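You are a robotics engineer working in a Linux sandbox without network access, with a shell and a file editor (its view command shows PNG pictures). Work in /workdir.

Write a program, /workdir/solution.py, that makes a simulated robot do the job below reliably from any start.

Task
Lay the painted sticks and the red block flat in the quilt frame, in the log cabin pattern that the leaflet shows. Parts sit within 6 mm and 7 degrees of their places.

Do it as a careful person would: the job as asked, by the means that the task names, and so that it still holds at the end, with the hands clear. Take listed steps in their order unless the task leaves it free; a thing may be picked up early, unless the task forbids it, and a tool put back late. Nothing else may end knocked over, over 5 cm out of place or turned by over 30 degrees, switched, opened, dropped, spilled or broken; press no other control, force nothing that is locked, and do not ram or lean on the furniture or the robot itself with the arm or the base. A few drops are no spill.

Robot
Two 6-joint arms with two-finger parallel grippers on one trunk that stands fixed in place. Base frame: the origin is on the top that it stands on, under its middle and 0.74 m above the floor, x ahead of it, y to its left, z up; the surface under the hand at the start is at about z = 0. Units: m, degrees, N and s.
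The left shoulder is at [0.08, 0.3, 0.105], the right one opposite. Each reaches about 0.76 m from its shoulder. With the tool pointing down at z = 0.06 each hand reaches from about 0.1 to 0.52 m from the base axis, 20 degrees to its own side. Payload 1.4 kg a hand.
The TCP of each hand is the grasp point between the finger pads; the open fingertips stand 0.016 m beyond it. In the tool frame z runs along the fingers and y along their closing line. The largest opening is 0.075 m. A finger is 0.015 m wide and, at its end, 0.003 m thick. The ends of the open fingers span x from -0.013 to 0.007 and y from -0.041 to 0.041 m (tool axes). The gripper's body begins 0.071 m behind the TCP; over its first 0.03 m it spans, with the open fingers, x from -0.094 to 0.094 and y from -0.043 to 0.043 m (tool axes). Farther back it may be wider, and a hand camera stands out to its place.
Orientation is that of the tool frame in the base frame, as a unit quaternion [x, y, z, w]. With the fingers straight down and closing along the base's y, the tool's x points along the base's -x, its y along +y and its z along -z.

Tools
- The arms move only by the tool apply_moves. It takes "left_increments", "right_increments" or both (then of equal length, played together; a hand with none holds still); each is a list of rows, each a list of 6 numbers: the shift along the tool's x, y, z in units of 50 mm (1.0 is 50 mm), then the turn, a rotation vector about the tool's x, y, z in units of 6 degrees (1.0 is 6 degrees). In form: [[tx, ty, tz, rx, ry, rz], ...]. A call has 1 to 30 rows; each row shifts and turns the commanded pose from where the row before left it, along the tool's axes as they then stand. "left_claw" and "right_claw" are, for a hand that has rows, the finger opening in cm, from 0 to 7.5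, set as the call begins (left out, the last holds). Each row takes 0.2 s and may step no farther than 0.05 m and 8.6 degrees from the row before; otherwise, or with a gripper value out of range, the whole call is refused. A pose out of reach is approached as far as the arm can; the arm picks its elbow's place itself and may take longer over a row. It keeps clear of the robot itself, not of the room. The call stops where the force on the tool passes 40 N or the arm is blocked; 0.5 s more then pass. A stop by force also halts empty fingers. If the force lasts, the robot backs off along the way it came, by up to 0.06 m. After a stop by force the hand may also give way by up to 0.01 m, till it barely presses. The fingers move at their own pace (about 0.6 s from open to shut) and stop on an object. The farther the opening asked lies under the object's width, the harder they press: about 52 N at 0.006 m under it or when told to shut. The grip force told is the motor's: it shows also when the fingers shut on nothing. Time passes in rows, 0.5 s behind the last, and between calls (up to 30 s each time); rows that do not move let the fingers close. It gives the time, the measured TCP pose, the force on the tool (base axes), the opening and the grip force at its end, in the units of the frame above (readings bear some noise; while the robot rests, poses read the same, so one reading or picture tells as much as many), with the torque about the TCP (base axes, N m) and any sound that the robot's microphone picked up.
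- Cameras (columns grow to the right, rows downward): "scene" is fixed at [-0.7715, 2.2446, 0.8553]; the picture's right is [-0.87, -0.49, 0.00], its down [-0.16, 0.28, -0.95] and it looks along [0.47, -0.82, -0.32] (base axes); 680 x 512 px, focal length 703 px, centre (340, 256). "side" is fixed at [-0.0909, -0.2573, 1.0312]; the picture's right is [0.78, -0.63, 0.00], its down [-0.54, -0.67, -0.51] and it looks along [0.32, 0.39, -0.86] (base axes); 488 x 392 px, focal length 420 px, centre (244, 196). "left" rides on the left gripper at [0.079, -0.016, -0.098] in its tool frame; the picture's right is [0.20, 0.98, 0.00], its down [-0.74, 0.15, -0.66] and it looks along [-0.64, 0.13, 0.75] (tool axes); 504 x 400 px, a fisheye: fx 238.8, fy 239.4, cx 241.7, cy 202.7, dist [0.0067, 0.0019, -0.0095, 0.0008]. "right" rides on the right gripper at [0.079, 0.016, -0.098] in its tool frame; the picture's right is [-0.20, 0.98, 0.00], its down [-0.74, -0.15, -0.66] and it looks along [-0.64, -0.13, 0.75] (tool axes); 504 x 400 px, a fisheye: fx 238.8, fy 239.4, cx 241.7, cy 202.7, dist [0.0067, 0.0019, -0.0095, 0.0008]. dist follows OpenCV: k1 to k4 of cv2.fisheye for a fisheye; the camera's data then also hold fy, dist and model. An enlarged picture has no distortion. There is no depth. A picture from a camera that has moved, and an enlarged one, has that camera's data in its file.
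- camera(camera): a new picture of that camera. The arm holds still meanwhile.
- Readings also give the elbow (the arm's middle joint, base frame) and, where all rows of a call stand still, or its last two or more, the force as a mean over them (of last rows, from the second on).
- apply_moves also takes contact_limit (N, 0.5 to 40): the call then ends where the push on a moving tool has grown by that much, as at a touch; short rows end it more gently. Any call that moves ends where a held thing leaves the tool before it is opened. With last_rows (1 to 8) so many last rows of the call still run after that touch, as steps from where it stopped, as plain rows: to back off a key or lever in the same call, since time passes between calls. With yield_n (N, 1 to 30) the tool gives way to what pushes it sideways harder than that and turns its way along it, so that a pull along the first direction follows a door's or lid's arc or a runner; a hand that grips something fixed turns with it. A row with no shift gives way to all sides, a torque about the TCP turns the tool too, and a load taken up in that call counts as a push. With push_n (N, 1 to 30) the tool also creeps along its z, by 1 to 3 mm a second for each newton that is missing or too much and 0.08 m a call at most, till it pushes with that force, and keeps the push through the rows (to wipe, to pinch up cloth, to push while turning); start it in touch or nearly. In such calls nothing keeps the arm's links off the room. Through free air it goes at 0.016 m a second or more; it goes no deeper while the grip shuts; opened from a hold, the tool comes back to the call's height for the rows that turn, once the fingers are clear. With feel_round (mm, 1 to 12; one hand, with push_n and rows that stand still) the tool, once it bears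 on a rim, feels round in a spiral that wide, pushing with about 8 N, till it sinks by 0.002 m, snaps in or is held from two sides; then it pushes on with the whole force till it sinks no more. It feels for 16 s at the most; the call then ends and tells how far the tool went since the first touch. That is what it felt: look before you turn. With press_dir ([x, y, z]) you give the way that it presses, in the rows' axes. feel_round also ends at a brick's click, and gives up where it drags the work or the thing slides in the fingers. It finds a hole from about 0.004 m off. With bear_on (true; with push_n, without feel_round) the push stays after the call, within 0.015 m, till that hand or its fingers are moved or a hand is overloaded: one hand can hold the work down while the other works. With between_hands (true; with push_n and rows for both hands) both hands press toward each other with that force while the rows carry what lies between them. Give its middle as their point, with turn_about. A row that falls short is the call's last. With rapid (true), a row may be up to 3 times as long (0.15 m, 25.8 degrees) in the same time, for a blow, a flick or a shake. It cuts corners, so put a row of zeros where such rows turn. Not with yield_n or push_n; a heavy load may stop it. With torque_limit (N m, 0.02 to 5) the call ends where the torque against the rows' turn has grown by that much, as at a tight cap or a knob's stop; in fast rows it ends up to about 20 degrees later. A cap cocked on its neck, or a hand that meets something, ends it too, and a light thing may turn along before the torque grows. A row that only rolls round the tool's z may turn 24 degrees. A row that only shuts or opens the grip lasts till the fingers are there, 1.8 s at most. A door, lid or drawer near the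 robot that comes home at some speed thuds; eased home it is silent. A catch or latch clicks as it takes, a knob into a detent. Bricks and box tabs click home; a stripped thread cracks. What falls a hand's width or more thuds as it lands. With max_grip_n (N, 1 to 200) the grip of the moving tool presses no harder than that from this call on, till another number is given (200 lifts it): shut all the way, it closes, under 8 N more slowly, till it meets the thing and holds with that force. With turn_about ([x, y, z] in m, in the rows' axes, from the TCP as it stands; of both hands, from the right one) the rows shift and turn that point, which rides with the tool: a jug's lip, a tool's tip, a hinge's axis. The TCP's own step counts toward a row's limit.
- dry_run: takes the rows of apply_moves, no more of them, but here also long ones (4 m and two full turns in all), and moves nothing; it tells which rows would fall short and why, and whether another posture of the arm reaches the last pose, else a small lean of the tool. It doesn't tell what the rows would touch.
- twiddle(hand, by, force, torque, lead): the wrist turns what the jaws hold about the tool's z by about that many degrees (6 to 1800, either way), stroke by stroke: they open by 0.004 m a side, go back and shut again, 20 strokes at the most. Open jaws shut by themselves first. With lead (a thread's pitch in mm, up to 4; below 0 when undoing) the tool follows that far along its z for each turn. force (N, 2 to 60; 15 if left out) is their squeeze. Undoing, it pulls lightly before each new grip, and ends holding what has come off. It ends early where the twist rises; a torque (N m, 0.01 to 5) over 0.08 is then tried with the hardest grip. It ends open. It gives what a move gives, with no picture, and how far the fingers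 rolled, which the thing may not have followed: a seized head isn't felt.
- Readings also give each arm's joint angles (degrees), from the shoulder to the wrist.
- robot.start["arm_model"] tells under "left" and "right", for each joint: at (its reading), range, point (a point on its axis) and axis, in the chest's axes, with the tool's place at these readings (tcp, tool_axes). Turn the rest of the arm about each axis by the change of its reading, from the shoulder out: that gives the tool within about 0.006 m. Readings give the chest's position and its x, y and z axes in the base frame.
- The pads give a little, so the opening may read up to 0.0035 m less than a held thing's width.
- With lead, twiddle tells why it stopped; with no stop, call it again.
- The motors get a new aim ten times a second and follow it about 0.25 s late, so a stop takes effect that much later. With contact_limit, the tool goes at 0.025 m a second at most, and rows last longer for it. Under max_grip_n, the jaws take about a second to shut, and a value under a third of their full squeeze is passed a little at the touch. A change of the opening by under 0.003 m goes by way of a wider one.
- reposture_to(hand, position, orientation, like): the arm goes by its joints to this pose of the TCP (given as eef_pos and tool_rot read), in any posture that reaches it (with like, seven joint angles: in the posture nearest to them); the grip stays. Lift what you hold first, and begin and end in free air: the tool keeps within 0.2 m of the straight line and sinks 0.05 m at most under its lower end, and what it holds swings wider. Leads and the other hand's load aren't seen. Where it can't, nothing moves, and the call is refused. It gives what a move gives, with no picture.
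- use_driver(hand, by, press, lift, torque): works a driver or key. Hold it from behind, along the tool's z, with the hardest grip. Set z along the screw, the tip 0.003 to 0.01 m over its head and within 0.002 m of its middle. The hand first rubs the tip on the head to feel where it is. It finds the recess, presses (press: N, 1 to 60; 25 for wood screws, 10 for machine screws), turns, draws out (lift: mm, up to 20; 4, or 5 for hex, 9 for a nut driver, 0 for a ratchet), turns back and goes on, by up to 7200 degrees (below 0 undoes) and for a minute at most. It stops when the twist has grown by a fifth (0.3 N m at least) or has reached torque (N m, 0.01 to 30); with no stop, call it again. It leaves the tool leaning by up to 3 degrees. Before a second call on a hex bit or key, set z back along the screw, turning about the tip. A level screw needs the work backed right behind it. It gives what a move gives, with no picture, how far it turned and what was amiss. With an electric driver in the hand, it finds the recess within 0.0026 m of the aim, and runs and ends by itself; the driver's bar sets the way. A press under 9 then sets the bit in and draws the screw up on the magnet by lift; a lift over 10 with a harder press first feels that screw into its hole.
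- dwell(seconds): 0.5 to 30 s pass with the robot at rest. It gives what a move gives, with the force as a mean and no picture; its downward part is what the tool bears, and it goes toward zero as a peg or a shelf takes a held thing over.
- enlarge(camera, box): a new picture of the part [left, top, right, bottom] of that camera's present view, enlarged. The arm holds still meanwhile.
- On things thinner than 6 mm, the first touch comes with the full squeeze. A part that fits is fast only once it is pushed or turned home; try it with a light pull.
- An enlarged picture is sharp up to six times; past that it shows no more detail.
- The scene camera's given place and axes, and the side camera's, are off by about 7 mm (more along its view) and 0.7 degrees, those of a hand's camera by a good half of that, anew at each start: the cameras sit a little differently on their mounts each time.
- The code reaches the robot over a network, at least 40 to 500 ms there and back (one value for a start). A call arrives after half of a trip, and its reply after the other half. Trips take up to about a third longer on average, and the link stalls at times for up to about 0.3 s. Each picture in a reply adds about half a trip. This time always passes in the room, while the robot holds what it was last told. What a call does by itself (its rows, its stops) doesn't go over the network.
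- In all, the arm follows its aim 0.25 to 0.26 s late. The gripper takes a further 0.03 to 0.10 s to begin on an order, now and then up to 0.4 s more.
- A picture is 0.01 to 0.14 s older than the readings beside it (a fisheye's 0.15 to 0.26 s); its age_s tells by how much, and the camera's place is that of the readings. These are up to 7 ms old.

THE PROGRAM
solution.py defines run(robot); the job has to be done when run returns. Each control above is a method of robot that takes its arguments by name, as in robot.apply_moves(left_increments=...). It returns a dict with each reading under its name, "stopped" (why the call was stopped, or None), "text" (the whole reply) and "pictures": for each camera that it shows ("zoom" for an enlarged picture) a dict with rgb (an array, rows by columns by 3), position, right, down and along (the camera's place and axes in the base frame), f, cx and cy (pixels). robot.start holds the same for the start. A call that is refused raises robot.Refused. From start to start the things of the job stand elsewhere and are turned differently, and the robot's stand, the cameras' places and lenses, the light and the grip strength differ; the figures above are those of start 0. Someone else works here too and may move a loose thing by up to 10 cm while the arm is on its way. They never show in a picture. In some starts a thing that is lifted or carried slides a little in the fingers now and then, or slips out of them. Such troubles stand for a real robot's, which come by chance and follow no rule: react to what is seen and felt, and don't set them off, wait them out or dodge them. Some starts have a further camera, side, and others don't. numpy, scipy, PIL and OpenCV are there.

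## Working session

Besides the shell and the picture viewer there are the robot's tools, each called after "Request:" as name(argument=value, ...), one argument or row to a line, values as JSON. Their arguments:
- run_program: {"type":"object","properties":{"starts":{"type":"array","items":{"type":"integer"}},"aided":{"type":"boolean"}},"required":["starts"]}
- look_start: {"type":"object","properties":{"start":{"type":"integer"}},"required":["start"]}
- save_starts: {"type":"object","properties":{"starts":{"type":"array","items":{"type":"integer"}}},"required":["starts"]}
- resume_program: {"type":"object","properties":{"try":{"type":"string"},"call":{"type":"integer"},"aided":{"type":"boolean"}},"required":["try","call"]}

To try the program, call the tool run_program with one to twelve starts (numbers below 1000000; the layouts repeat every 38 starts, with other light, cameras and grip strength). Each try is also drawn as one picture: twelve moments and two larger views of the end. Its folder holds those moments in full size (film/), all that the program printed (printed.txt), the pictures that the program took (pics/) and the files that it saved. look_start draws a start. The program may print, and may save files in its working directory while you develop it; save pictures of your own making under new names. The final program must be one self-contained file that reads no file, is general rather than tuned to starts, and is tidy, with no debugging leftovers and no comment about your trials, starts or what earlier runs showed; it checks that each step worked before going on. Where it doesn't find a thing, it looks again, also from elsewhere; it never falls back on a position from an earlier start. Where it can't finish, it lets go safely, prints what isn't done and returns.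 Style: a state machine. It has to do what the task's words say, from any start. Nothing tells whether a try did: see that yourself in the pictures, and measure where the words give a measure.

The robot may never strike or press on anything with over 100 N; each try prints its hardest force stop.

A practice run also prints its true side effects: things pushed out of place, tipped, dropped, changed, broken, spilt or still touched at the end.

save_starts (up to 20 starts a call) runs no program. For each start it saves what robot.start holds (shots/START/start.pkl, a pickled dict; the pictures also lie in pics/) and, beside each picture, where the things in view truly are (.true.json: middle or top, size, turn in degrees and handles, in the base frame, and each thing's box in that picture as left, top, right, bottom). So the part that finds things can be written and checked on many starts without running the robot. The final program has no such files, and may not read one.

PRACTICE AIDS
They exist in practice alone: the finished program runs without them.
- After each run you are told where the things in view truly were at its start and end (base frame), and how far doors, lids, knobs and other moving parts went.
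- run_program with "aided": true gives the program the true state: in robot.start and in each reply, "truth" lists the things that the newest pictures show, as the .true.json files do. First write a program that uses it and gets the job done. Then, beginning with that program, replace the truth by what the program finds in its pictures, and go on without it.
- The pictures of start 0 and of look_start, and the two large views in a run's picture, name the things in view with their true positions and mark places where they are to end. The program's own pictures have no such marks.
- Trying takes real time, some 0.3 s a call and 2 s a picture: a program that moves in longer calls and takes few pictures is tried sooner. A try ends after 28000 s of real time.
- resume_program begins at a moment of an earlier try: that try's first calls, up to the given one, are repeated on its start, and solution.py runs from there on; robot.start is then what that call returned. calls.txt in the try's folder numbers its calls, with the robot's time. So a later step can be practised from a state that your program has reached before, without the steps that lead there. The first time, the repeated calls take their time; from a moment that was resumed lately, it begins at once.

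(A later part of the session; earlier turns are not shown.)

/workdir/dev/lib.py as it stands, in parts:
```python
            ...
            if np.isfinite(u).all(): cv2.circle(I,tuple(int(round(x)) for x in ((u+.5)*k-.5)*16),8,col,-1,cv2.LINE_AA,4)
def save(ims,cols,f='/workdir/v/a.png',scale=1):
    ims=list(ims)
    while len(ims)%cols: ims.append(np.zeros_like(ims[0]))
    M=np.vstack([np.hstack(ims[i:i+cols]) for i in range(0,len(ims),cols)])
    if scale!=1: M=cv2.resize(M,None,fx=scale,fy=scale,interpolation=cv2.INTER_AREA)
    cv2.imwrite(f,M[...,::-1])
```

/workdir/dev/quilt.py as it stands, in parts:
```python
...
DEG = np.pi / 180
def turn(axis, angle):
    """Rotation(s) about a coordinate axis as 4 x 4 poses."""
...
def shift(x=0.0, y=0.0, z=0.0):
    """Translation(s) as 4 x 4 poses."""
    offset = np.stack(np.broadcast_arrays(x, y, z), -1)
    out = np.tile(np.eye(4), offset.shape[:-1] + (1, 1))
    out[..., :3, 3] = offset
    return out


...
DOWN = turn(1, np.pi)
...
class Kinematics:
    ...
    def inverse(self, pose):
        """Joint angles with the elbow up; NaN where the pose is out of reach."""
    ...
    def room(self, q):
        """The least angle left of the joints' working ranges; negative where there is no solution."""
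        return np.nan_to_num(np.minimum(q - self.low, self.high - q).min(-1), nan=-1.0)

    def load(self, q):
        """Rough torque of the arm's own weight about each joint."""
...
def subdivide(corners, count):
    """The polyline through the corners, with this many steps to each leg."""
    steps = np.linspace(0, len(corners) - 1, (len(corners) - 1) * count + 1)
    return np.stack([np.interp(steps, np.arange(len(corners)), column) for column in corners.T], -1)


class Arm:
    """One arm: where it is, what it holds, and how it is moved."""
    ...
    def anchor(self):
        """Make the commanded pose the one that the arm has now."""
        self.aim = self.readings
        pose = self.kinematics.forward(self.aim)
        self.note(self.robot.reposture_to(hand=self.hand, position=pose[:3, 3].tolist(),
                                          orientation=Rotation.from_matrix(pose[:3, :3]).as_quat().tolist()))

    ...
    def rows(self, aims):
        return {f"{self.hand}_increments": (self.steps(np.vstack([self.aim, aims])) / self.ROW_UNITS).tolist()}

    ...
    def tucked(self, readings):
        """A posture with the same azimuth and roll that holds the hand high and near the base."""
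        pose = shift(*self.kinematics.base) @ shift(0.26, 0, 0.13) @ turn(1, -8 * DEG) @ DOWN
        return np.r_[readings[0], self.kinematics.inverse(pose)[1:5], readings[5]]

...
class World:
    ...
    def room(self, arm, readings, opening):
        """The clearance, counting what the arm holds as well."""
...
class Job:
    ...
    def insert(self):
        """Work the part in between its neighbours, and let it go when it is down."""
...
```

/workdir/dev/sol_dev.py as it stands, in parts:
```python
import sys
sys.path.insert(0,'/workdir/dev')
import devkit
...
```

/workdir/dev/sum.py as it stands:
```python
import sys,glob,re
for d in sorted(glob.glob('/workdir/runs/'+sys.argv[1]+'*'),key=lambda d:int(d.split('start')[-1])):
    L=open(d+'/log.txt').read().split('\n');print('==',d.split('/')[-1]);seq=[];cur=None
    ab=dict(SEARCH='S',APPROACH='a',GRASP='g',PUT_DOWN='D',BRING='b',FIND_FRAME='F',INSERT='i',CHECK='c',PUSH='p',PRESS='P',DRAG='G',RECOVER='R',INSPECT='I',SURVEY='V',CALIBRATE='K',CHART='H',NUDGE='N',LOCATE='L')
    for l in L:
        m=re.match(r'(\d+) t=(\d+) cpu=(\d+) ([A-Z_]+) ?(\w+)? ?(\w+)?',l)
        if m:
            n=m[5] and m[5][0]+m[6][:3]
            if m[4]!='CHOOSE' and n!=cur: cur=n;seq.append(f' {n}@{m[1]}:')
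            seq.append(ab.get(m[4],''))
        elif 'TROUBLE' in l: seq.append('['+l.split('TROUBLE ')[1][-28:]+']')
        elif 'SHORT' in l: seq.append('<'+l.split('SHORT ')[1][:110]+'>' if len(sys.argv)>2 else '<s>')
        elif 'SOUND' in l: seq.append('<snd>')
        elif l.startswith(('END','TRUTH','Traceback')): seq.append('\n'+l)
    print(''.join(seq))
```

Request:
run_program(
  starts=[5,7,9,13],
  aided=true,
)

```text
start 5: the program ran to its end; ended at 1052 s after 494 calls; force stops 0; side effects: none; picture: runs/016_start5/film.png
truly, at the start (base frame, m): quilt frame middle [0.209, 0.096, 0.01], turned -10.0 degrees; red block middle [0.479, 0.153, 0.009], turned 155.0 degrees; short yellow stick middle [0.482, 0.583, 0.009], turned 32.0 degrees; long yellow stick middle [0.443, 0.276, 0.014], turned -69.0 degrees; short teal stick middle [0.533, -0.198, 0.009], turned -96.0 degrees; long teal stick middle [0.446, -0.12, 0.014], turned 0.0 degrees; short pink stick middle [0.271, 0.367, 0.014], turned -21.0 degrees; long pink stick middle [0.35, 0.27, 0.014], turned 163.0 degrees; short purple stick middle [0.118, -0.168, 0.009], turned 70.0 degrees; long purple stick middle [0.428, -0.17, 0.014], turned 0.0 degrees; short beige stick middle [0.158, 0.414, 0.009], turned 96.0 degrees; long beige stick middle [0.29, 0.455, 0.014], turned 3.0 degrees; short blue stick middle [0.259, -0.236, 0.014], turned 105.0 degrees; long blue stick middle [0.457, 0.034, 0.009], turned 101.0 degrees; short white stick middle [0.32, 0.609, 0.009], turned 153.0 degrees; long white stick middle [0.459, 0.412, 0.014], turned -74.0 degrees
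truly, at the end (base frame, m): quilt frame middle [0.209, 0.096, 0.01], turned -10.0 degrees; red block middle [0.479, 0.153, 0.009], turned 155.0 degrees; short yellow stick middle [0.482, 0.583, 0.009], turned 32.0 degrees; long yellow stick middle [0.443, 0.276, 0.014], turned -69.0 degrees; short teal stick middle [0.533, -0.198, 0.009], turned -96.0 degrees; long teal stick middle [0.446, -0.12, 0.014], turned 0.0 degrees; short pink stick middle [0.271, 0.367, 0.014], turned -21.0 degrees; long pink stick middle [0.35, 0.27, 0.014], turned 163.0 degrees; short purple stick middle [0.118, -0.168, 0.009], turned 70.0 degrees; long purple stick middle [0.428, -0.17, 0.014], turned 0.0 degrees; short beige stick middle [0.158, 0.414, 0.009], turned 96.0 degrees; long beige stick middle [0.29, 0.455, 0.014], turned 3.0 degrees; short blue stick middle [0.225, 0.131, 0.02], turned 169.0 degrees; long blue stick middle [0.146, 0.107, 0.02], turned -100.0 degrees; short white stick middle [0.195, 0.016, 0.02], turned -10.0 degrees; long white stick middle [0.288, 0.073, 0.02], turned -100.0 degrees
long black stick: it does not show in the frame
short white stick: the left arm stays 6 mm off its mark
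long blue stick: the left arm fell short of its mark
long blue stick: it does not show clearly in the fingers
short blue stick: its first end did not dip in
short blue stick: it does not show in the frame
short blue stick: it is not to be seen
short blue stick: it is not to be seen

start 7: the program ran to its end; ended at 360 s after 143 calls; force stops 0; side effects: none; picture: runs/016_start7/film.png
truly, at the start (base frame, m): quilt frame middle [0.33, -0.121, 0.01], turned -95.0 degrees; red block middle [0.606, 0.2, 0.009], turned -41.0 degrees; short yellow stick middle [0.114, 0.026, 0.009], turned 31.0 degrees; long yellow stick middle [0.603, 0.297, 0.009], turned 118.0 degrees; short teal stick middle [0.176, -0.355, 0.009], turned -88.0 degrees; long teal stick middle [0.446, -0.32, 0.014], turned 0.0 degrees; short pink stick middle [0.392, 0.388, 0.009], turned -6.0 degrees; long pink stick middle [0.308, 0.029, 0.009], turned -6.0 degrees; short purple stick middle [0.263, -0.47, 0.014], turned 0.0 degrees; long purple stick middle [0.333, -0.327, 0.014], turned 0.0 degrees; short beige stick middle [0.258, 0.176, 0.014], turned 71.0 degrees; long beige stick middle [0.419, 0.135, 0.014], turned 0.0 degrees; short blue stick middle [0.281, -0.37, 0.014], turned 0.0 degrees; long blue stick middle [0.41, -0.47, 0.014], turned 0.0 degrees; short white stick middle [0.29, 0.285, 0.014], turned 0.0 degrees; long white stick middle [0.495, -0.057, 0.009], turned -101.0 degrees
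truly, at the end (base frame, m): quilt frame middle [0.33, -0.121, 0.01], turned -95.0 degrees; red block middle [0.606, 0.2, 0.009], turned -41.0 degrees; short yellow stick middle [0.114, 0.026, 0.009], turned 31.0 degrees; long yellow stick middle [0.603, 0.297, 0.009], turned 118.0 degrees; short teal stick middle [0.176, -0.355, 0.009], turned -88.0 degrees; long teal stick middle [0.446, -0.32, 0.014], turned 0.0 degrees; short pink stick middle [0.392, 0.388, 0.009], turned -6.0 degrees; long pink stick middle [0.308, 0.029, 0.009], turned -6.0 degrees; short purple stick middle [0.263, -0.47, 0.014], turned 0.0 degrees; long purple stick middle [0.333, -0.327, 0.014], turned 0.0 degrees; short beige stick middle [0.258, 0.176, 0.014], turned 71.0 degrees; long beige stick middle [0.419, 0.135, 0.014], turned 0.0 degrees; short blue stick middle [0.281, -0.37, 0.014], turned 0.0 degrees; long blue stick middle [0.41, -0.47, 0.014], turned 0.0 degrees; short white stick middle [0.29, 0.285, 0.014], turned 0.0 degrees; long white stick middle [0.495, -0.057, 0.009], turned -101.0 degrees
long black stick: it does not show clearly in the fingers
long black stick: the right arm fell short of its mark
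long black stick: the right arm fell short of its mark
long black stick: the right arm fell short of its mark
long black stick: the right arm fell short of its mark
long black stick: the right arm fell short of its mark

start 9: the program ran to its end; ended at 984 s after 374 calls; force stops 0; side effects: none; picture: runs/016_start9/film.png
truly, at the start (base frame, m): quilt frame middle [0.313, 0.086, 0.01], turned -88.0 degrees; red block middle [0.397, 0.475, 0.014], turned 88.0 degrees; short yellow stick middle [0.197, 0.226, 0.009], turned -16.0 degrees; long yellow stick middle [0.45, 0.461, 0.014], turned 75.0 degrees; short teal stick middle [0.23, -0.122, 0.014], turned -95.0 degrees; long teal stick middle [0.479, 0.01, 0.009], turned -16.0 degrees; short pink stick middle [0.232, 0.303, 0.014], turned 90.0 degrees; long pink stick middle [0.263, 0.624, 0.009], turned 56.0 degrees; short purple stick middle [0.071, -0.056, 0.009], turned 85.0 degrees; long purple stick middle [0.399, -0.122, 0.014], turned 24.0 degrees; short beige stick middle [0.272, 0.435, 0.014], turned 0.0 degrees; long beige stick middle [0.388, 0.302, 0.014], turned 152.0 degrees; short blue stick middle [0.295, -0.192, 0.014], turned -171.0 degrees; long blue stick middle [0.411, -0.293, 0.014], turned 0.0 degrees; short white stick middle [0.29, 0.485, 0.014], turned 0.0 degrees; long white stick middle [0.377, 0.378, 0.014], turned -177.0 degrees
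truly, at the end (base frame, m): quilt frame middle [0.313, 0.086, 0.01], turned -88.0 degrees; red block middle [0.397, 0.475, 0.014], turned 88.0 degrees; short yellow stick middle [0.197, 0.226, 0.009], turned -16.0 degrees; long yellow stick middle [0.45, 0.461, 0.014], turned 75.0 degrees; short teal stick middle [0.23, -0.122, 0.014], turned -95.0 degrees; long teal stick middle [0.479, 0.01, 0.009], turned -16.0 degrees; short pink stick middle [0.232, 0.303, 0.014], turned 90.0 degrees; long pink stick middle [0.263, 0.624, 0.009], turned 56.0 degrees; short purple stick middle [0.071, -0.056, 0.009], turned 85.0 degrees; long purple stick middle [0.399, -0.122, 0.014], turned 24.0 degrees; short beige stick middle [0.272, 0.435, 0.014], turned 0.0 degrees; long beige stick middle [0.388, 0.302, 0.014], turned 152.0 degrees; short blue stick middle [0.295, -0.192, 0.014], turned -171.0 degrees; long blue stick middle [0.25, 0.085, 0.02], turned 92.0 degrees; short white stick middle [0.317, 0.005, 0.02], turned 2.0 degrees; long white stick middle [0.395, 0.081, 0.02], turned -88.0 degrees
long blue stick: it is not to be seen
long blue stick: the left arm fell short of its mark
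long blue stick: it found no way there; nothing moved
long blue stick: it does not show clearly in the fingers
long blue stick: it does not show in the frame
long blue stick: it is not to be seen

start 13: the program ran to its end; ended at 997 s after 418 calls; force stops 0; side effects: none; picture: runs/016_start13/film.png
truly, at the start (base frame, m): quilt frame middle [0.217, 0.103, 0.01], turned 93.0 degrees; red block middle [0.493, 0.137, 0.009], turned 54.0 degrees; short yellow stick middle [0.433, 0.037, 0.009], turned 40.0 degrees; long yellow stick middle [0.399, 0.577, 0.009], turned -92.0 degrees; short teal stick middle [0.265, -0.288, 0.014], turned 85.0 degrees; long teal stick middle [0.305, -0.066, 0.014], turned -174.0 degrees; short pink stick middle [0.309, 0.288, 0.014], turned 142.0 degrees; long pink stick middle [0.428, 0.444, 0.014], turned 143.0 degrees; short purple stick middle [0.186, -0.16, 0.009], turned 90.0 degrees; long purple stick middle [0.435, -0.165, 0.014], turned -1.0 degrees; short beige stick middle [0.415, 0.283, 0.014], turned -156.0 degrees; long beige stick middle [0.291, 0.566, 0.009], turned -1.0 degrees; short blue stick middle [0.288, -0.163, 0.014], turned -1.0 degrees; long blue stick middle [0.416, -0.264, 0.014], turned -1.0 degrees; short white stick middle [0.29, 0.485, 0.014], turned 0.0 degrees; long white stick middle [0.401, 0.385, 0.014], turned 0.0 degrees
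truly, at the end (base frame, m): quilt frame middle [0.217, 0.103, 0.01], turned 93.0 degrees; red block middle [0.493, 0.137, 0.009], turned 54.0 degrees; short yellow stick middle [0.433, 0.037, 0.009], turned 40.0 degrees; long yellow stick middle [0.399, 0.577, 0.009], turned -92.0 degrees; short teal stick middle [0.265, -0.288, 0.014], turned 85.0 degrees; long teal stick middle [0.305, -0.066, 0.014], turned -174.0 degrees; short pink stick middle [0.309, 0.288, 0.014], turned 142.0 degrees; long pink stick middle [0.428, 0.444, 0.014], turned 143.0 degrees; short purple stick middle [0.186, -0.16, 0.009], turned 90.0 degrees; long purple stick middle [0.435, -0.165, 0.014], turned -1.0 degrees; short beige stick middle [0.415, 0.283, 0.014], turned -156.0 degrees; long beige stick middle [0.291, 0.566, 0.009], turned -1.0 degrees; short blue stick middle [0.221, 0.167, 0.02], turned -176.0 degrees; long blue stick middle [0.154, 0.099, 0.02], turned -87.0 degrees; short white stick middle [0.222, 0.021, 0.02], turned 3.0 degrees; long white stick middle [0.299, 0.099, 0.02], turned 93.0 degrees
long black stick: the right arm stays 13 mm off its mark
long black stick: it does not show clearly in the fingers
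long white stick: the left arm stays 4 mm off its mark
short white stick: it does not show in the frame
short white stick: it does not show clearly in the fingers
short blue stick: it does not show in the frame
short blue stick: no hand can get at it
short blue stick: no hand can get at it
short blue stick: no hand can get at it
```

```bash
cd /workdir; python dev/sum.py 016 v
```

```text
== 016_start5
V<7  row 9 (row 9: the arm would meet the robot's body; short by 0.012 m and 1.0 degrees) q [86.1, -1.6, 0.0, 87>K<41  row 15 (row 15: the arm would meet the robot's body; short by 0.009 m and 5.0 degrees) q [86.3, 12.1, 0.0,>H lbla@79:agDagbic[t does not show in the frame]RSagbicpc sbla@188:agbicpc lwhi@219:agbicpcpc swhi@256:ag[ arm stays 6 mm off its mark]Ragbicpc lblu@297:agD<311  row 5 (row 5: the arm would meet the robot's body; short by 0.004 m and 1.0 degrees) q [87.2, 12.2, 0.0, >[t arm fell short of its mark]RbDagbicpcpc sblu@361:agbi[its first end did not dip in]Rbic[t does not show in the frame]RS<406  row 7 (row 7: the arm would meet the robot's body; short by 0.029 m and 2.0 degrees) q [86.5, 1.5, 0.0, 7>[it is not to be seen]RSaS[it is not to be seen]
END 493 1051.3 laid 5 troubles 7
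TRUTH n 15 worst mm/deg/tilt [584.4  86.    0. ]
== 016_start7
VKH lbla@81:agDaSag<115  row 2 (row 2: the arm would meet the robot's body; short by 0.007 m and 1.0 degrees) q [105.9, -22.2, 0.0>[t arm fell short of its mark]Rag<121  row 1 (row 1: the arm would meet the robot's body; short by 0.011 m and 3.0 degrees) q [110.5, -23.8, 0.0>[t arm fell short of its mark]Rag<127  row 4 (row 4: the arm would meet the robot's body; short by 0.014 m and 3.0 degrees) q [99.4, -20.9, 0.0,>[t arm fell short of its mark]Rag<133  row 3 (row 3: the arm would meet the robot's body; short by 0.003 m and 0.0 degrees) q [110.6, -17.6, 0.0>[t arm fell short of its mark]Rag<139  row 3 (row 3: the arm would meet the robot's body; short by 0.018 m and 3.0 degrees) q [108.8, -22.0, 0.0>[t arm fell short of its mark]R
END 142 359.2 laid 0 troubles 5
TRUTH n 15 worst mm/deg/tilt [558.3  89.    0. ]
== 016_start9
VKH lbla@78:agDagbicpc sbla@122:agbicpc lwhi@151:agDagbicpc swhi@197:agbicpc lblu@225:agDaS<244  row 6 (row 6: the arm would meet the robot's body; short by 0.014 m and 3.0 degrees) q [83.0, -3.9, 0.0, >[it is not to be seen]RSag<293  row 2 (row 2: the arm would meet the robot's body; short by 0.005 m and 0.0 degrees) q [88.9, -6.5, 0.0, >[t arm fell short of its mark]Rag<304  row 2 (row 2: the arm would meet the robot's body; short by 0.004 m and 0.0 degrees) q [89.1, -7.4, 0.0, >[ no way there; nothing moved]Ragbicpc[t does not show in the frame]RS<360  row 14 (row 14: the arm would meet the robot's body; short by 0.026 m and 4.0 degrees) q [88.3, -17.0, 0.>[it is not to be seen]R
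END 372 983.1 laid 4 troubles 5
TRUTH n 15 worst mm/deg/tilt [553.9  88.  180. ]
== 016_start13
VKH lbla@79:ag[arm stays 13 mm off its mark]RagDagbicpc sbla@134:agbicpcpc lwhi@178:agDag[ arm stays 4 mm off its mark]Ragbicpc swhi@232:agbicpc[t does not show in the frame]RSaaS<278  row 4 (row 4: the arm would meet the robot's body; short by 0.006 m and 2.0 degrees) q [92.6, 0.6, 0.0, 7>aagDagbicpc lblu@334:agDagbicpc sblu@380:agbicpc[t does not show in the frame]RSG[no hand can get at it]RG[no hand can get at it]RG[no hand can get at it]
END 417 993.4 laid 5 troubles 7
TRUTH n 15 worst mm/deg/tilt [505.7  87.    0. ]
```

```bash
cd /workdir; cat > dev/lg.sh <<'E'
#!/bin/bash
# lg.sh RUN from to
awk -v a=$2 -v b=$3 '/^[0-9]+ t=/{n=$1} n>=a&&n<=b' /workdir/runs/$1*/log.txt | grep -v "CHOOSE" | sed 's/ cpu=[0-9]*//; s/np.float64//g; s/  */ /g; s/ stick//; s/quilt frame //' | cut -c1-${4:-170}
E
chmod +x dev/lg.sh; dev/lg.sh 016_start5 107 122; echo; dev/lg.sh 016_start5 256 262; echo; dev/lg.sh 016_start5 368 392; echo;  dev/lg.sh 016_start9 228 240; echo; dev/lg.sh 016_start9 322 335;  echo; dev/lg.sh 016_start13 79 86; dev/lg.sh 016_start13 255 262;dev/lg.sh 016_start13 402 412
```

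```text
116 t=299 CHECK long black 
 look 118 right tcp [146.3 80.6 96.7]
 fit frame d [ 0.2 -0. 0.9 0.1 0.1 0.3] 5.4/6.6 firm str 0.5
 fit part long black s d [-0.6 -0.5 -0.5 0.3 0.1 -0.5] vis [0. 1. 1. 1.] sup [0. 1. 0.3 1. ] str 0.3
 TROUBLE it does not show in the frame
118 t=301 RECOVER long black 
119 t=303 SEARCH long black 
 look 121 right tcp [207.9 -52.9 230. ]
 look 123 right tcp [ 203.8 -129.9 210.3]
 look 125 right tcp [ 273.4 -359.8 185.4]
 look 127 right tcp [-13.4 142.2 223.6]
 look 129 right tcp [408.7 -72.5 248.3]
 look 131 right tcp [ 279.1 -368.4 160.5]
 look 133 right tcp [190.1 -36.2 188. ]
 look 135 right tcp [194.3 128.5 183. ]
 look 139 left tcp [154.3 494.5 201. ]
 look 141 left tcp [324.6 -24.2 234.7]
 look 143 left tcp [ 49.5 27.2 211.6]

256 t=548 APPROACH short white at [328.4 612.5 9. ] yaw 153 left direct grasp [-0. 0. 14.5] z [0.0, 0.0, -1.0] open 35
 look 259 left tcp [328.3 620.1 104. ]
259 t=560 GRASP short white 
 go 261 settle miss [-3.8 0.1 3.4] F [-2.1, -2.8, 0.1]
 go 262 settle miss [-4.3 0.1 3.4] F [-3.0, -4.1, -0.4]
 go 263 settle miss [-4.6 0.5 3.3] F [-2.6, -3.6, -1.1]
 TROUBLE the left arm stays 6 mm off its mark

371 t=777 BRING short blue 
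 look 373 right tcp [228.7 138.6 165.6]
 fit frame d [ 1.4 -1.5 -0.3 0.2 -0.6 -0.1] 15.9/17.5 firm str 1.2
373 t=782 INSERT short blue 
 way ((-1, 0), (0.026000000000000002))
 look 375 right tcp [235.5 135.7 69.8]
 fit hold short blue s d [-0. 0.4 0.4 -0.2 0.2 -0.3] vis [0. 0.3 1. 0.4] sup [0. 0.3 1. 0.3] str 0.5
 fit frame d [-1.2 -0.2 -0.4 0. -0. -0. ] 9.3/11.3 firm str 0.2
 go 376 settle miss [-1.7 1.6 2.1] F [-0.2, -0.1, 1.7]
 go 377 settle miss [-1.7 1.3 0.4] F [0.3, 4.5, 1.0]
 go 378 settle miss [-1.1 1. 0.5] F [-1.4, -0.6, -0.9]
 go 379 insert miss [-1.3 1.7 3.2] F [0.9, 3.3, 2.0]
 TROUBLE its first end did not dip in
379 t=791 RECOVER short blue 
 look 382 right tcp [235.9 137.2 72.1]
 fit hold short blue s d [-0.2 -0.3 0.1 0. 0.1 0.4] vis [0. 0.3 1. 0.4] sup [0. 0.1 1. 0.3] str 0.1
 fit hold short blue s d [-0.4 -0.6 -0.1 0.1 -0.1 0.3] vis [0. 0.3 1. 0.4] sup [0. 0.3 1. 0.3] str 0.1
382 t=794 BRING short blue 
 look 384 right tcp [209. 140.3 156.9]
 fit frame d [ 2. -0.2 -0.6 0.2 -0.7 0.2] 16.1/17.4 firm str 1.3
384 t=796 INSERT short blue 
 way ((1, 0), (0.026000000000000002))
 look 386 right tcp [241. 130.1 68.4]
 fit hold short blue s d [ 0.7 -0. -0. 0. -0. -0.1] vis [0. 0.3 1. 0.4] sup [0. 0.1 1. 0.3] str 0.1
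 fit hold short blue s d [ 1.3 0.8 1.3 -0.2 3.1 -0.5] vis [0. 0.3 1. 0.3] sup [0. 0.3 1. 0.3] str 0.7
 fit frame d [ 0. 0.6 0.9 0.4 -0.1 -0.3] 9.9/11.1 firm str 0.7
 go 387 settle miss [-1.5 1. 0.8] F [-2.0, -4.4, -1.0]
 go 388 settle miss [-0.7 -0.6 -0. ] F [-0.2, -3.4, 0.4]
 go 389 insert miss [-2.1 0.2 0.8] F [0.9, 0.0, 1.0]
 go 390 insert miss [ 1.5 -0.1 2. ] F [0.4, 6.0, 1.6]
 go 391 insert miss [ 0.9 0.4 14.3] F [-0.7, 4.6, 8.3]
 look 392 right tcp [242.8 133.9 46.9]
 fit hold short blue s d [-0.5 -0.5 -0.1 0.1 -0.1 0.2] vis [0. 0.3 1. 0.4] sup [0. 0.2 1. 0.3] str 0.2
 fingers 393 25.0 -> 24.4
 go 394 let_go miss [-2.6 -0.8 -2.8] F [0.8, 3.6, -2.0]

228 t=601 GRASP long blue 
 go 230 settle miss [ 0.7 -1.5 1.6] F [-4.7, -0.3, 0.1]
 go 231 settle miss [-0.3 -0.4 -0.3] F [-0.5, -0.5, 1.9]
 go 232 grasp miss [ 0.9 -0.9 0.5] F [1.4, 0.6, 2.0]
 fingers 233 0.0 -> 16.8
 look 235 right tcp [ 405.2 -298.4 53.8]
 fit hold long blue st d [ 0.4 0.5 0.4 -0.2 0.3 -0. ] vis [0. 0.4 1. 0.6] sup [0. 0.4 1. 0.4] str 0.5
235 t=614 PUT_DOWN long blue 
 look 237 right tcp [102.5 30.9 58.2]
 fit hold long blue st d [ 1.9 -1.3 0.5 0.1 0.5 1.3] vis [0. 0.4 1. 0.5] sup [0. 0.4 1. 0.3] str 0.8
 DEV 238 [ 0.9 2.5 2.3 -3.1 0.8 1.7] q [74.6 15.6 91.2 69.4 -4.4 78. ]
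 go 238 put_down miss [ 3.1 -0.3 18.8] F [4.1, 1.0, 14.3]
 fingers 239 25.0 -> 24.4
 go 240 let_go miss [ 0.7 -0.8 -0.3] F [-0.8, 0.8, -2.8]
240 t=628 APPROACH long blue at [103.1 30. 9. ] yaw 1 left direct grasp [-0. 0. 14.5] z [0.0, 0.0, -1.0] open 35
 look 243 left tcp [106.1 18.3 97.3]
 fit part long blue st d [-4. -0.9 0.6 -0.1 -0.1 -3.6] vis [1. 1. 1. 1.] sup [1. 0.2 0.3 0.6] str 0.3

326 t=851 CHECK long blue 
 look 328 left tcp [239.8 100.3 135.6]
 fit frame d [ 0.7 -0.1 -0.1 -0.2 0.2 -0.2] 15.5/17.9 firm str 0.5
 fit part long blue st d [ 0.8 -2.3 0.1 0.1 -0.1 0.3] vis [1. 1. 0. 1.] sup [1. 0.9 0. 0.9] str 0.1
 offset [ 0.8 23.7 0.1 0.1 -0.1 0.3]
328 t=854 PUSH long blue 
 go 330 push miss [-1. -1. 0.7] F [-0.5, -1.2, 1.5]
 go 331 push miss [ 0. -0.7 0.6] F [2.5, -2.8, 0.9]
 go 332 push miss [-0.1 -0.9 -0.3] F [0.0, 1.1, -3.1]
332 t=866 CHECK long blue 
 look 334 left tcp [222.3 100.9 119.6]
 fit frame d [-0.2 0. 0.6 -0.6 0.1 -0.5] 13.8/16.4 firm str 1.2
 fit part long blue st d [ 1.6 -0.8 0. -0.1 0.2 0.2] vis [0. 1. 1. 0.] sup [0. 0.9 1. 0. ] str 0.2
 TROUBLE it does not show in the frame
334 t=868 RECOVER long blue 
335 t=871 SEARCH long blue 
 look 337 left tcp [287.8 75.8 181.7]
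 look 339 left tcp [193.2 476.3 173.1]
 look 341 left tcp [127.8 678. 175.5]
 look 343 left tcp [ 93.4 46.2 215.1]
 look 345 left tcp [134.7 102.4 205.2]
 look 347 left tcp [265.5 360.1 203.4]
 look 349 left tcp [281. -47.7 244.6]
 look 351 left tcp [168.8 17.1 246.4]
 look 355 right tcp [ 398.2 -354.4 190.4]
 look 357 right tcp [254.7 89.6 246.5]
 look 359 right tcp [ 232.3 -251. 203.4]
 SHORT 360 row 14 (row 14: the arm would meet the robot's body; short by 0.026 m and 4.0 degrees) q [88.3, -17.0, 0.0, 105.9, 58.0, 110.3, 76.8]
 look 362 right tcp [ 93.7 3.3 203.4]
 look 364 right tcp [ 105.6 -109. 139.4]
 look 366 right tcp [ 446.3 -376.5 236.5]
 look 369 right tcp [338.2 -10.2 218.3]
 look 371 right tcp [121.7 122.9 217.5]
 TROUBLE it is not to be seen

79 t=213 APPROACH long black at [ 383.6 -212.7 14. ] yaw -1 right RELAY grasp [-0. 0. 14.] z [0.0, 0.0, -1.0] open 35
 DEV 80 [-1.4 -1.8 3.6 -1.4 -1.1 -0.2] q [16.5 13.2 77.1 76.5 -1.2 20.8]
 look 81 right tcp [ 371.5 -182.3 116.1]
 fit part long black s d [-0.8 -0.1 -0.1 -0.3 -0.2 0.1] vis [1. 1. 1. 1.] sup [1. 1. 1. 1.] str 0.3
81 t=247 GRASP long black 
 DEV 82 [-1.3 -1.6 4.1 -2.2 -0.3 -0. ] q [13.9 25.6 74.5 74.6 0.6 11.2]
 DEV 83 [-1.3 -1.7 4.2 -2. -0.9 0.5] q [13.9 29.1 72. 78.3 0.4 11.4]
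 go 83 settle miss [5.5 6.9 3.4] F [-1.3, 0.7, 0.3]
 DEV 84 [-1.1 -2.9 4.7 -2.2 -0.8 0.4] q [13.8 29.2 71.5 77.7 0.3 11.5]
 go 84 settle miss [9.6 7.1 2.6] F [7.4, 2.2, 0.5]
 DEV 85 [-1.2 -3. 5. -2.5 -0.7 0.2] q [13.8 29.3 71.2 78. 0.2 11.7]
 go 85 settle miss [9.6 7.9 3.3] F [5.7, 2.3, 1.1]
 TROUBLE the right arm stays 13 mm off its mark
85 t=257 RECOVER long black 
 DEV 86 [-1.3 -3. 5. -2.5 -0.8 0.3] q [13.9 29.3 71.3 78. 0.3 11.6]
 fingers 86 38.7 -> 39.5
 DEV 87 [-0.9 -3.2 4.4 -2. -0.5 0.2] q [14.6 27.8 67.3 79.7 0.5 11.7]
258 t=624 CHECK short white 
 look 260 left tcp [204.9 29.6 83. ]
 fit frame d [ 0.2 -0.6 -0.3 -0.1 -0.1 0. ] 8.9/11.9 firm str 0.2
 fit part short white d [-0. 1.1 -0.4 -0. -0.3 0.7] vis [0. 1. 0. 1.] sup [0. 1. 0. 1.] str 0.3
 TROUBLE it does not show in the frame
260 t=626 RECOVER short white 
261 t=628 SEARCH short white 
 look 263 left tcp [138.7 43.1 215.2]
404 t=961 CHECK short blue 
 look 406 left tcp [189.2 154. 121.3]
 fit frame d [-0.7 0.2 -0.6 -0. 0. 0. ] 17.3/22.0 firm str 0.3
 fit part short blue s d [-1. 0.7 0.3 0.1 0. -0.3] vis [0. 1. 1. 1.] sup [0. 1. 1. 0.9] str 0.2
 offset [-1. 26.7 0.3 0.1 0. -0.3]
406 t=964 PUSH short blue 
 go 408 push miss [ 0.9 -0.1 -0.4] F [-0.4, -0.1, 1.8]
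 go 409 push miss [ 0. -0.5 0.8] F [2.8, -3.5, 1.1]
 go 410 push miss [ 0.2 0.7 -0.9] F [0.2, 0.1, -3.0]
410 t=976 CHECK short blue 
 look 412 left tcp [185.8 173.5 127.6]
 fit frame d [ 0.1 -0.3 -0.6 0.2 -0.1 0.1] 16.5/20.2 firm str 0.5
 fit part short blue s d [-0. -0.5 -0.1 0. 0. -0. ] vis [0. 1. 0. 0.] sup [0. 0.9 0. 0. ] str 0.0
 TROUBLE it does not show in the frame
412 t=978 RECOVER short blue 
```

```bash
cd /workdir; cat > dev/show.py <<'E'
import sys,pickle,glob,cv2,numpy as np
# show.py scale RUN N N RUN N ...
k=float(sys.argv[1]);ims=[]
for n in sys.argv[2:]:
    if '_' in n: d=glob.glob('/workdir/runs/'+n.replace('_','_start'))[0];tag=n;continue
    I=cv2.resize(cv2.imread(f'{d}/st/l{n}.png'),None,fx=k,fy=k,interpolation=cv2.INTER_CUBIC if k>1 else cv2.INTER_AREA)
    try: F=pickle.load(open(f'{d}/st/l{n}.fit','rb'))
    except Exception: F=[]
    for name,px,ok in F:
        if 'frame' in name: px=px[:144:2]
        for u in px[::2]:
            if np.isfinite(u).all() and abs(u).max()<2000: cv2.circle(I,tuple(int(round(x)) for x in ((u+.5)*k-.5)*16),8,(0,255,0) if ok else (0,0,255),-1,cv2.LINE_AA,4)
    cv2.putText(I,tag+' '+n,(5,18),0,.55,(0,255,255),2);ims.append(I)
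c=max(1,int(1550//ims[0].shape[1]));c=min(c,len(ims))
while len(ims)%c: ims.append(0*ims[0])
cv2.imwrite('/workdir/v/a.png',np.vstack([np.hstack(ims[i:i+c]) for i in range(0,len(ims),c)]))
E
python dev/show.py 1 016_5 118 386 392 016_9 237 243 334 016_13 81 260 412; dev/lg.sh 016_start5 384 396 | tail -8; tail -n +1 runs/016_start13/calls.txt | sed -n 76,82p; python - <<'E'
E
```

```text
 fingers 393 25.0 -> 24.4
 go 394 let_go miss [-2.6 -0.8 -2.8] F [0.8, 3.6, -2.0]
394 t=813 CHECK short blue 
 look 396 right tcp [224.9 130.5 135.4]
 fit frame d [ 0.1 0.1 0.8 -0. 0. 0.1] 18.3/19.7 firm str 0.4
 fit part short blue s d [ 0. 0.3 -0.1 0. 0. -1.5] vis [0. 1. 0. 1.] sup [0. 1. 0. 1.] str 0.0
 TROUBLE it does not show in the frame
396 t=815 RECOVER short blue 
76 208.9 s apply_moves
77 209.2 s camera
78 212.9 s apply_moves
79 213.2 s camera
80 247.3 s apply_moves
81 247.6 s camera
82 251.1 s apply_moves
```

View /workdir/v/a.png

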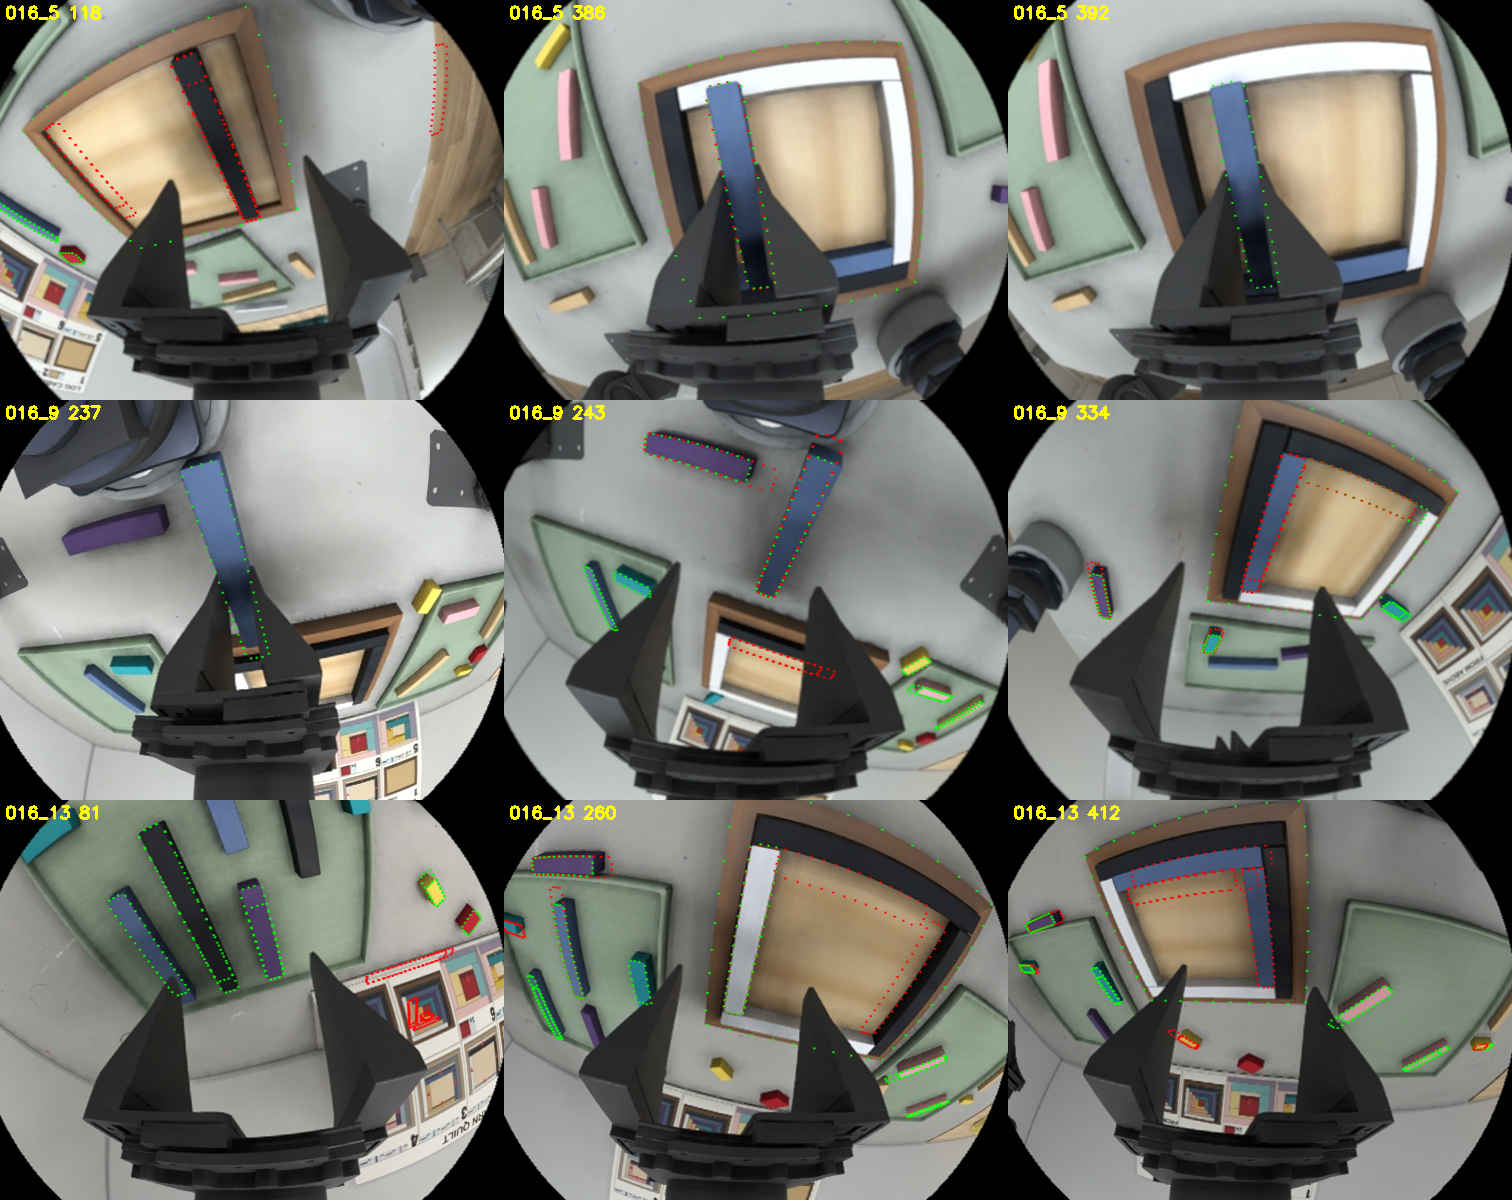

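```bash
cd /workdir; grep -h "DEV\|SHORT" runs/016_start13/log.txt | head -5 | cut -c1-200; grep -c DEV runs/016_start*/log.txt; dev/lg.sh 016_start13 60 79 | tail -12 | cut -c1-150;  dev/lg.sh 016_start5 246 256 | tail -8; python - <<'E'
import cv2,numpy as np,glob
a=cv2.imread('/workdir/start0/pics/000_scene.png');b=cv2.imread('/workdir/start0/pics/000_side.png')
c=cv2.imread(sorted(glob.glob('/workdir/runs/016_start9/film/*'))[5]);print(c.shape)
h=512;f=lambda x:cv2.resize(x,(int(x.shape[1]*h/x.shape[0]),h))
cv2.imwrite('/workdir/v/a.png',np.hstack([f(a),f(c)]))
E
```

```text
   DEV 78 [ 1.4 -1.1  1.1 -0.1  1.4  2.9] q [88.2 -9.3 83.2 75.6 22.2 68.3]
   DEV 80 [-1.4 -1.8  3.6 -1.4 -1.1 -0.2] q [16.5 13.2 77.1 76.5 -1.2 20.8]
   DEV 82 [-1.3 -1.6  4.1 -2.2 -0.3 -0. ] q [13.9 25.6 74.5 74.6  0.6 11.2]
   DEV 83 [-1.3 -1.7  4.2 -2.  -0.9  0.5] q [13.9 29.1 72.  78.3  0.4 11.4]
   DEV 84 [-1.1 -2.9  4.7 -2.2 -0.8  0.4] q [13.8 29.2 71.5 77.7  0.3 11.5]
runs/016_start13/log.txt:8
runs/016_start5/log.txt:0
runs/016_start7/log.txt:0
runs/016_start9/log.txt:1
 look 70 left tcp [272. 473.3 197.8]
 look 73 right tcp [ 260.3 -368.9 167.9]
 look 75 right tcp [ 241.9 -326.1 238.2]
 look 77 right tcp [250.8 60.7 243.3]
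 DEV 78 [ 1.4 -1.1 1.1 -0.1 1.4 2.9] q [88.2 -9.3 83.2 75.6 22.2 68.3]
 look 79 right tcp [ 83.9 23. 208. ]
 leaflet [529.2 84.4] trays [(array([336., 386.]), (159.0), (138.0)), (array([ 340.5, -188.5]), (160.0), (140.0))] frame [200.8 103.2] [10, 10]
 seen {'lbla': (8, 8), 'sbla': (8, 8), 'lwhi': (7, 7), 'swhi': (2, 2), 'lblu': (9, 9), 'sblu': (11, 11), 'lbei': (2, 5), 'sbei': (11, 11), 'lpur': (6,
79 t=213 APPROACH long black at [ 383.6 -212.7 14. ] yaw -1 right RELAY grasp [-0. 0. 14.] z [0.0, 0.0, -1.0] open 35
 DEV 80 [-1.4 -1.8 3.6 -1.4 -1.1 -0.2] q [16.5 13.2 77.1 76.5 -1.2 20.8]
 look 81 right tcp [ 371.5 -182.3 116.1]
 fit part long black s d [-0.8 -0.1 -0.1 -0.3 -0.2 0.1] vis [1. 1. 1. 1.] sup [1. 1. 1. 1.] str 0.3
 go 254 push miss [-2.2 1.3 -1.1] F [0.7, 0.6, -2.5]
254 t=546 CHECK long white 
 look 256 left tcp [258.8 109.7 115.8]
 fit frame d [-0.6 -0.7 -0.9 0.2 -0.2 -0.2] 8.8/10.9 firm str 0.5
 fit part long white s d [-0. 1.8 -0.2 0.1 0.1 -0.1] vis [1. 1. 1. 1.] sup [1. 1. 1. 1.] str 0.1
 offset [-0. 1.8 -0.2 0.1 0.1 -0.1]
256 t=548 APPROACH short white at [328.4 612.5 9. ] yaw 153 left direct grasp [-0. 0. 14.5] z [0.0, 0.0, -1.0] open 35
 look 259 left tcp [328.3 620.1 104. ]
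(400, 640, 3)
```

View /workdir/v/a.png

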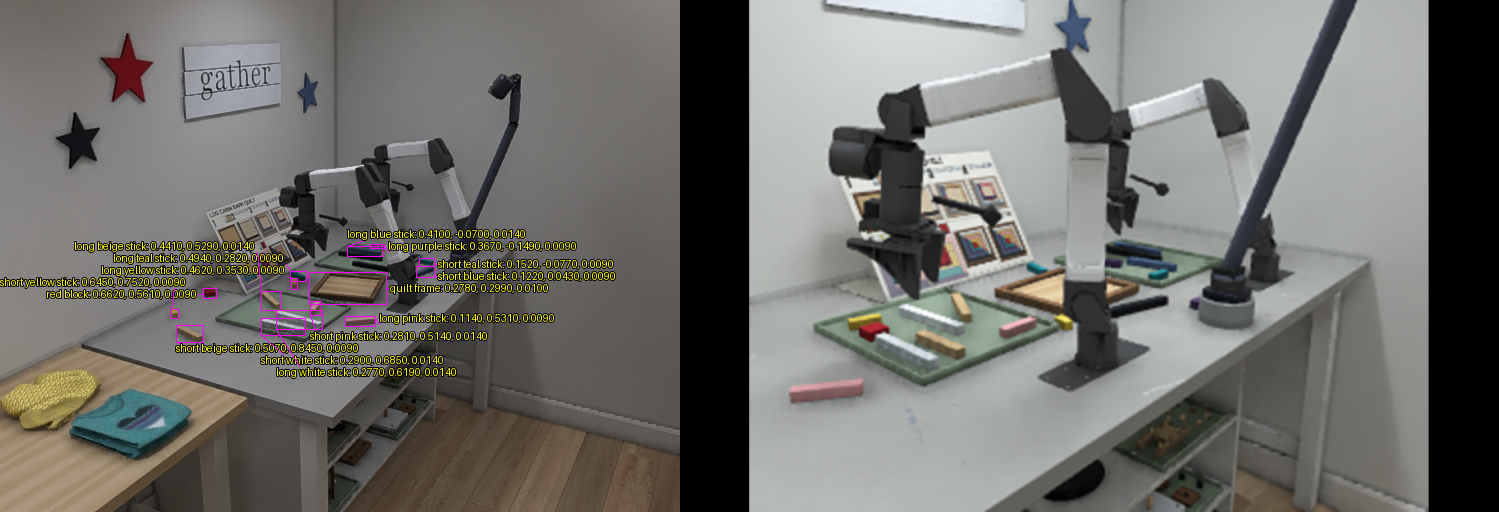

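```bash
cd /workdir; cat > solution.py <<'E'
import sys,pickle
sys.path.insert(0,'/workdir/dev')
from quilt import *
def run(robot):
    rng=np.random.default_rng(0);out=[]
    for hand,sg in (('left',-1),('right',1)):
        arm=Arm(robot,hand);arm.anchor();k=arm.kinematics;n=0
        while n<330:
            low=rng.random()<.5
            az,r,z,p,t,ro=rng.uniform((62*DEG,.17,.02,-40*DEG,-20*DEG,-108*DEG),(105*DEG,.45,.06 if low else .27,15*DEG,20*DEG,108*DEG))
            if n%5==0: az,r=rng.uniform(-110*DEG,110*DEG),rng.uniform(.07,.2)
            q=k.inverse(shift(*k.base)@turn(2,sg*az)@shift(r,0,z)@turn(1,p)@turn(0,t)@DOWN@turn(2,ro))
            if k.room(q)<0: continue
            n+=1;pre=q.copy();pre[0]=np.clip(q[0],-45*DEG,45*DEG) if n%5!=1 else q[0]
            way=np.array([arm.tucked(pre),q]) if n%5==1 else np.array([pre,q])
            path=subdivide(np.vstack([arm.aim,way]),4)
            try: t=robot.dry_run(**arm.rows(path[1:]))['text']
            except robot.Refused as e: t='REF '+str(e)
            out.append((hand,q,t))
    pickle.dump(out,open('guard.pkl','wb'))
E
```

```text
(no output)
```

Request:
run_program(
  starts=[9],
)

```text
start 9: the program ran to its end; ended at 294 s after 662 calls; force stops 0; side effects: none; picture: runs/017_start9/film.png
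truly, at the start (base frame, m): quilt frame middle [0.313, 0.086, 0.01], turned -88.0 degrees; red block middle [0.397, 0.475, 0.014], turned 88.0 degrees; short yellow stick middle [0.197, 0.226, 0.009], turned -16.0 degrees; long yellow stick middle [0.45, 0.461, 0.014], turned 75.0 degrees; short teal stick middle [0.23, -0.122, 0.014], turned -95.0 degrees; long teal stick middle [0.479, 0.01, 0.009], turned -16.0 degrees; short pink stick middle [0.232, 0.303, 0.014], turned 90.0 degrees; long pink stick middle [0.263, 0.624, 0.009], turned 56.0 degrees; short purple stick middle [0.071, -0.056, 0.009], turned 85.0 degrees; long purple stick middle [0.399, -0.122, 0.014], turned 24.0 degrees; short beige stick middle [0.272, 0.435, 0.014], turned 0.0 degrees; long beige stick middle [0.388, 0.302, 0.014], turned 152.0 degrees; short blue stick middle [0.295, -0.192, 0.014], turned -171.0 degrees; long blue stick middle [0.411, -0.293, 0.014], turned 0.0 degrees; short white stick middle [0.29, 0.485, 0.014], turned 0.0 degrees; long white stick middle [0.377, 0.378, 0.014], turned -177.0 degrees
truly, at the end (base frame, m): quilt frame middle [0.313, 0.086, 0.01], turned -88.0 degrees; red block middle [0.397, 0.475, 0.014], turned 88.0 degrees; short yellow stick middle [0.197, 0.226, 0.009], turned -16.0 degrees; long yellow stick middle [0.45, 0.461, 0.014], turned 75.0 degrees; short teal stick middle [0.23, -0.122, 0.014], turned -95.0 degrees; long teal stick middle [0.479, 0.01, 0.009], turned -16.0 degrees; short pink stick middle [0.232, 0.303, 0.014], turned 90.0 degrees; long pink stick middle [0.263, 0.624, 0.009], turned 56.0 degrees; short purple stick middle [0.071, -0.056, 0.009], turned 85.0 degrees; long purple stick middle [0.399, -0.122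, 0.014], turned 24.0 degrees; short beige stick middle [0.272, 0.435, 0.014], turned 0.0 degrees; long beige stick middle [0.388, 0.302, 0.014], turned 152.0 degrees; short blue stick middle [0.295, -0.192, 0.014], turned -171.0 degrees; long blue stick middle [0.411, -0.293, 0.014], turned 0.0 degrees; short white stick middle [0.29, 0.485, 0.014], turned 0.0 degrees; long white stick middle [0.377, 0.378, 0.014], turned -177.0 degrees
```

```bash
cd /workdir/dev; python - <<'E'
import pickle,collections,re
G=pickle.load(open('../runs/017_start9/guard.pkl','rb'))
print(collections.Counter(re.sub(r'[-\d.]+','#',t)[:140] for _,_,t in G).most_common(8))
print([t for _,_,t in G if 'body' in t][0][:600])
E
```

```text
[('every row is in reach', 393), ("left hand would fall short: row # (row #: the arm would meet the robot's body; short by # m and # degrees; no clear posture reaches the last", 83), ("right hand would fall short: row # (row #: the arm would meet the robot's body; short by # m and # degrees; no clear posture reaches the las", 79), ("left hand would fall short: row #, # (row #: the arm would meet the robot's body; short by # m and # degrees; no clear posture reaches the l", 40), ("right hand would fall short: row #, # (row #: the arm would meet the robot's body; short by # m and # degrees; no clear posture reaches the ", 33), ("right hand would fall short: row #, #, #, #, # (row #: the arm would meet the robot's body; short by # m and # degrees; no clear posture rea", 6), ("left hand would fall short: row # (row #: the arm would meet the robot's body; short by # m and # degrees; another posture of the arm reache", 5), ("left hand would fall short: row #, #, #, #, # (row #: the arm would meet the robot's body; short by # m and # degrees; no clear posture reac",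 5)]
left hand would fall short: row 8 (row 8: the arm would meet the robot's body; short by 0.02 m and 3.0 degrees; no clear posture reaches the last pose from here; it does with the tool turned by [7.0, 13.0, 4.0] degrees about the base axes)
```

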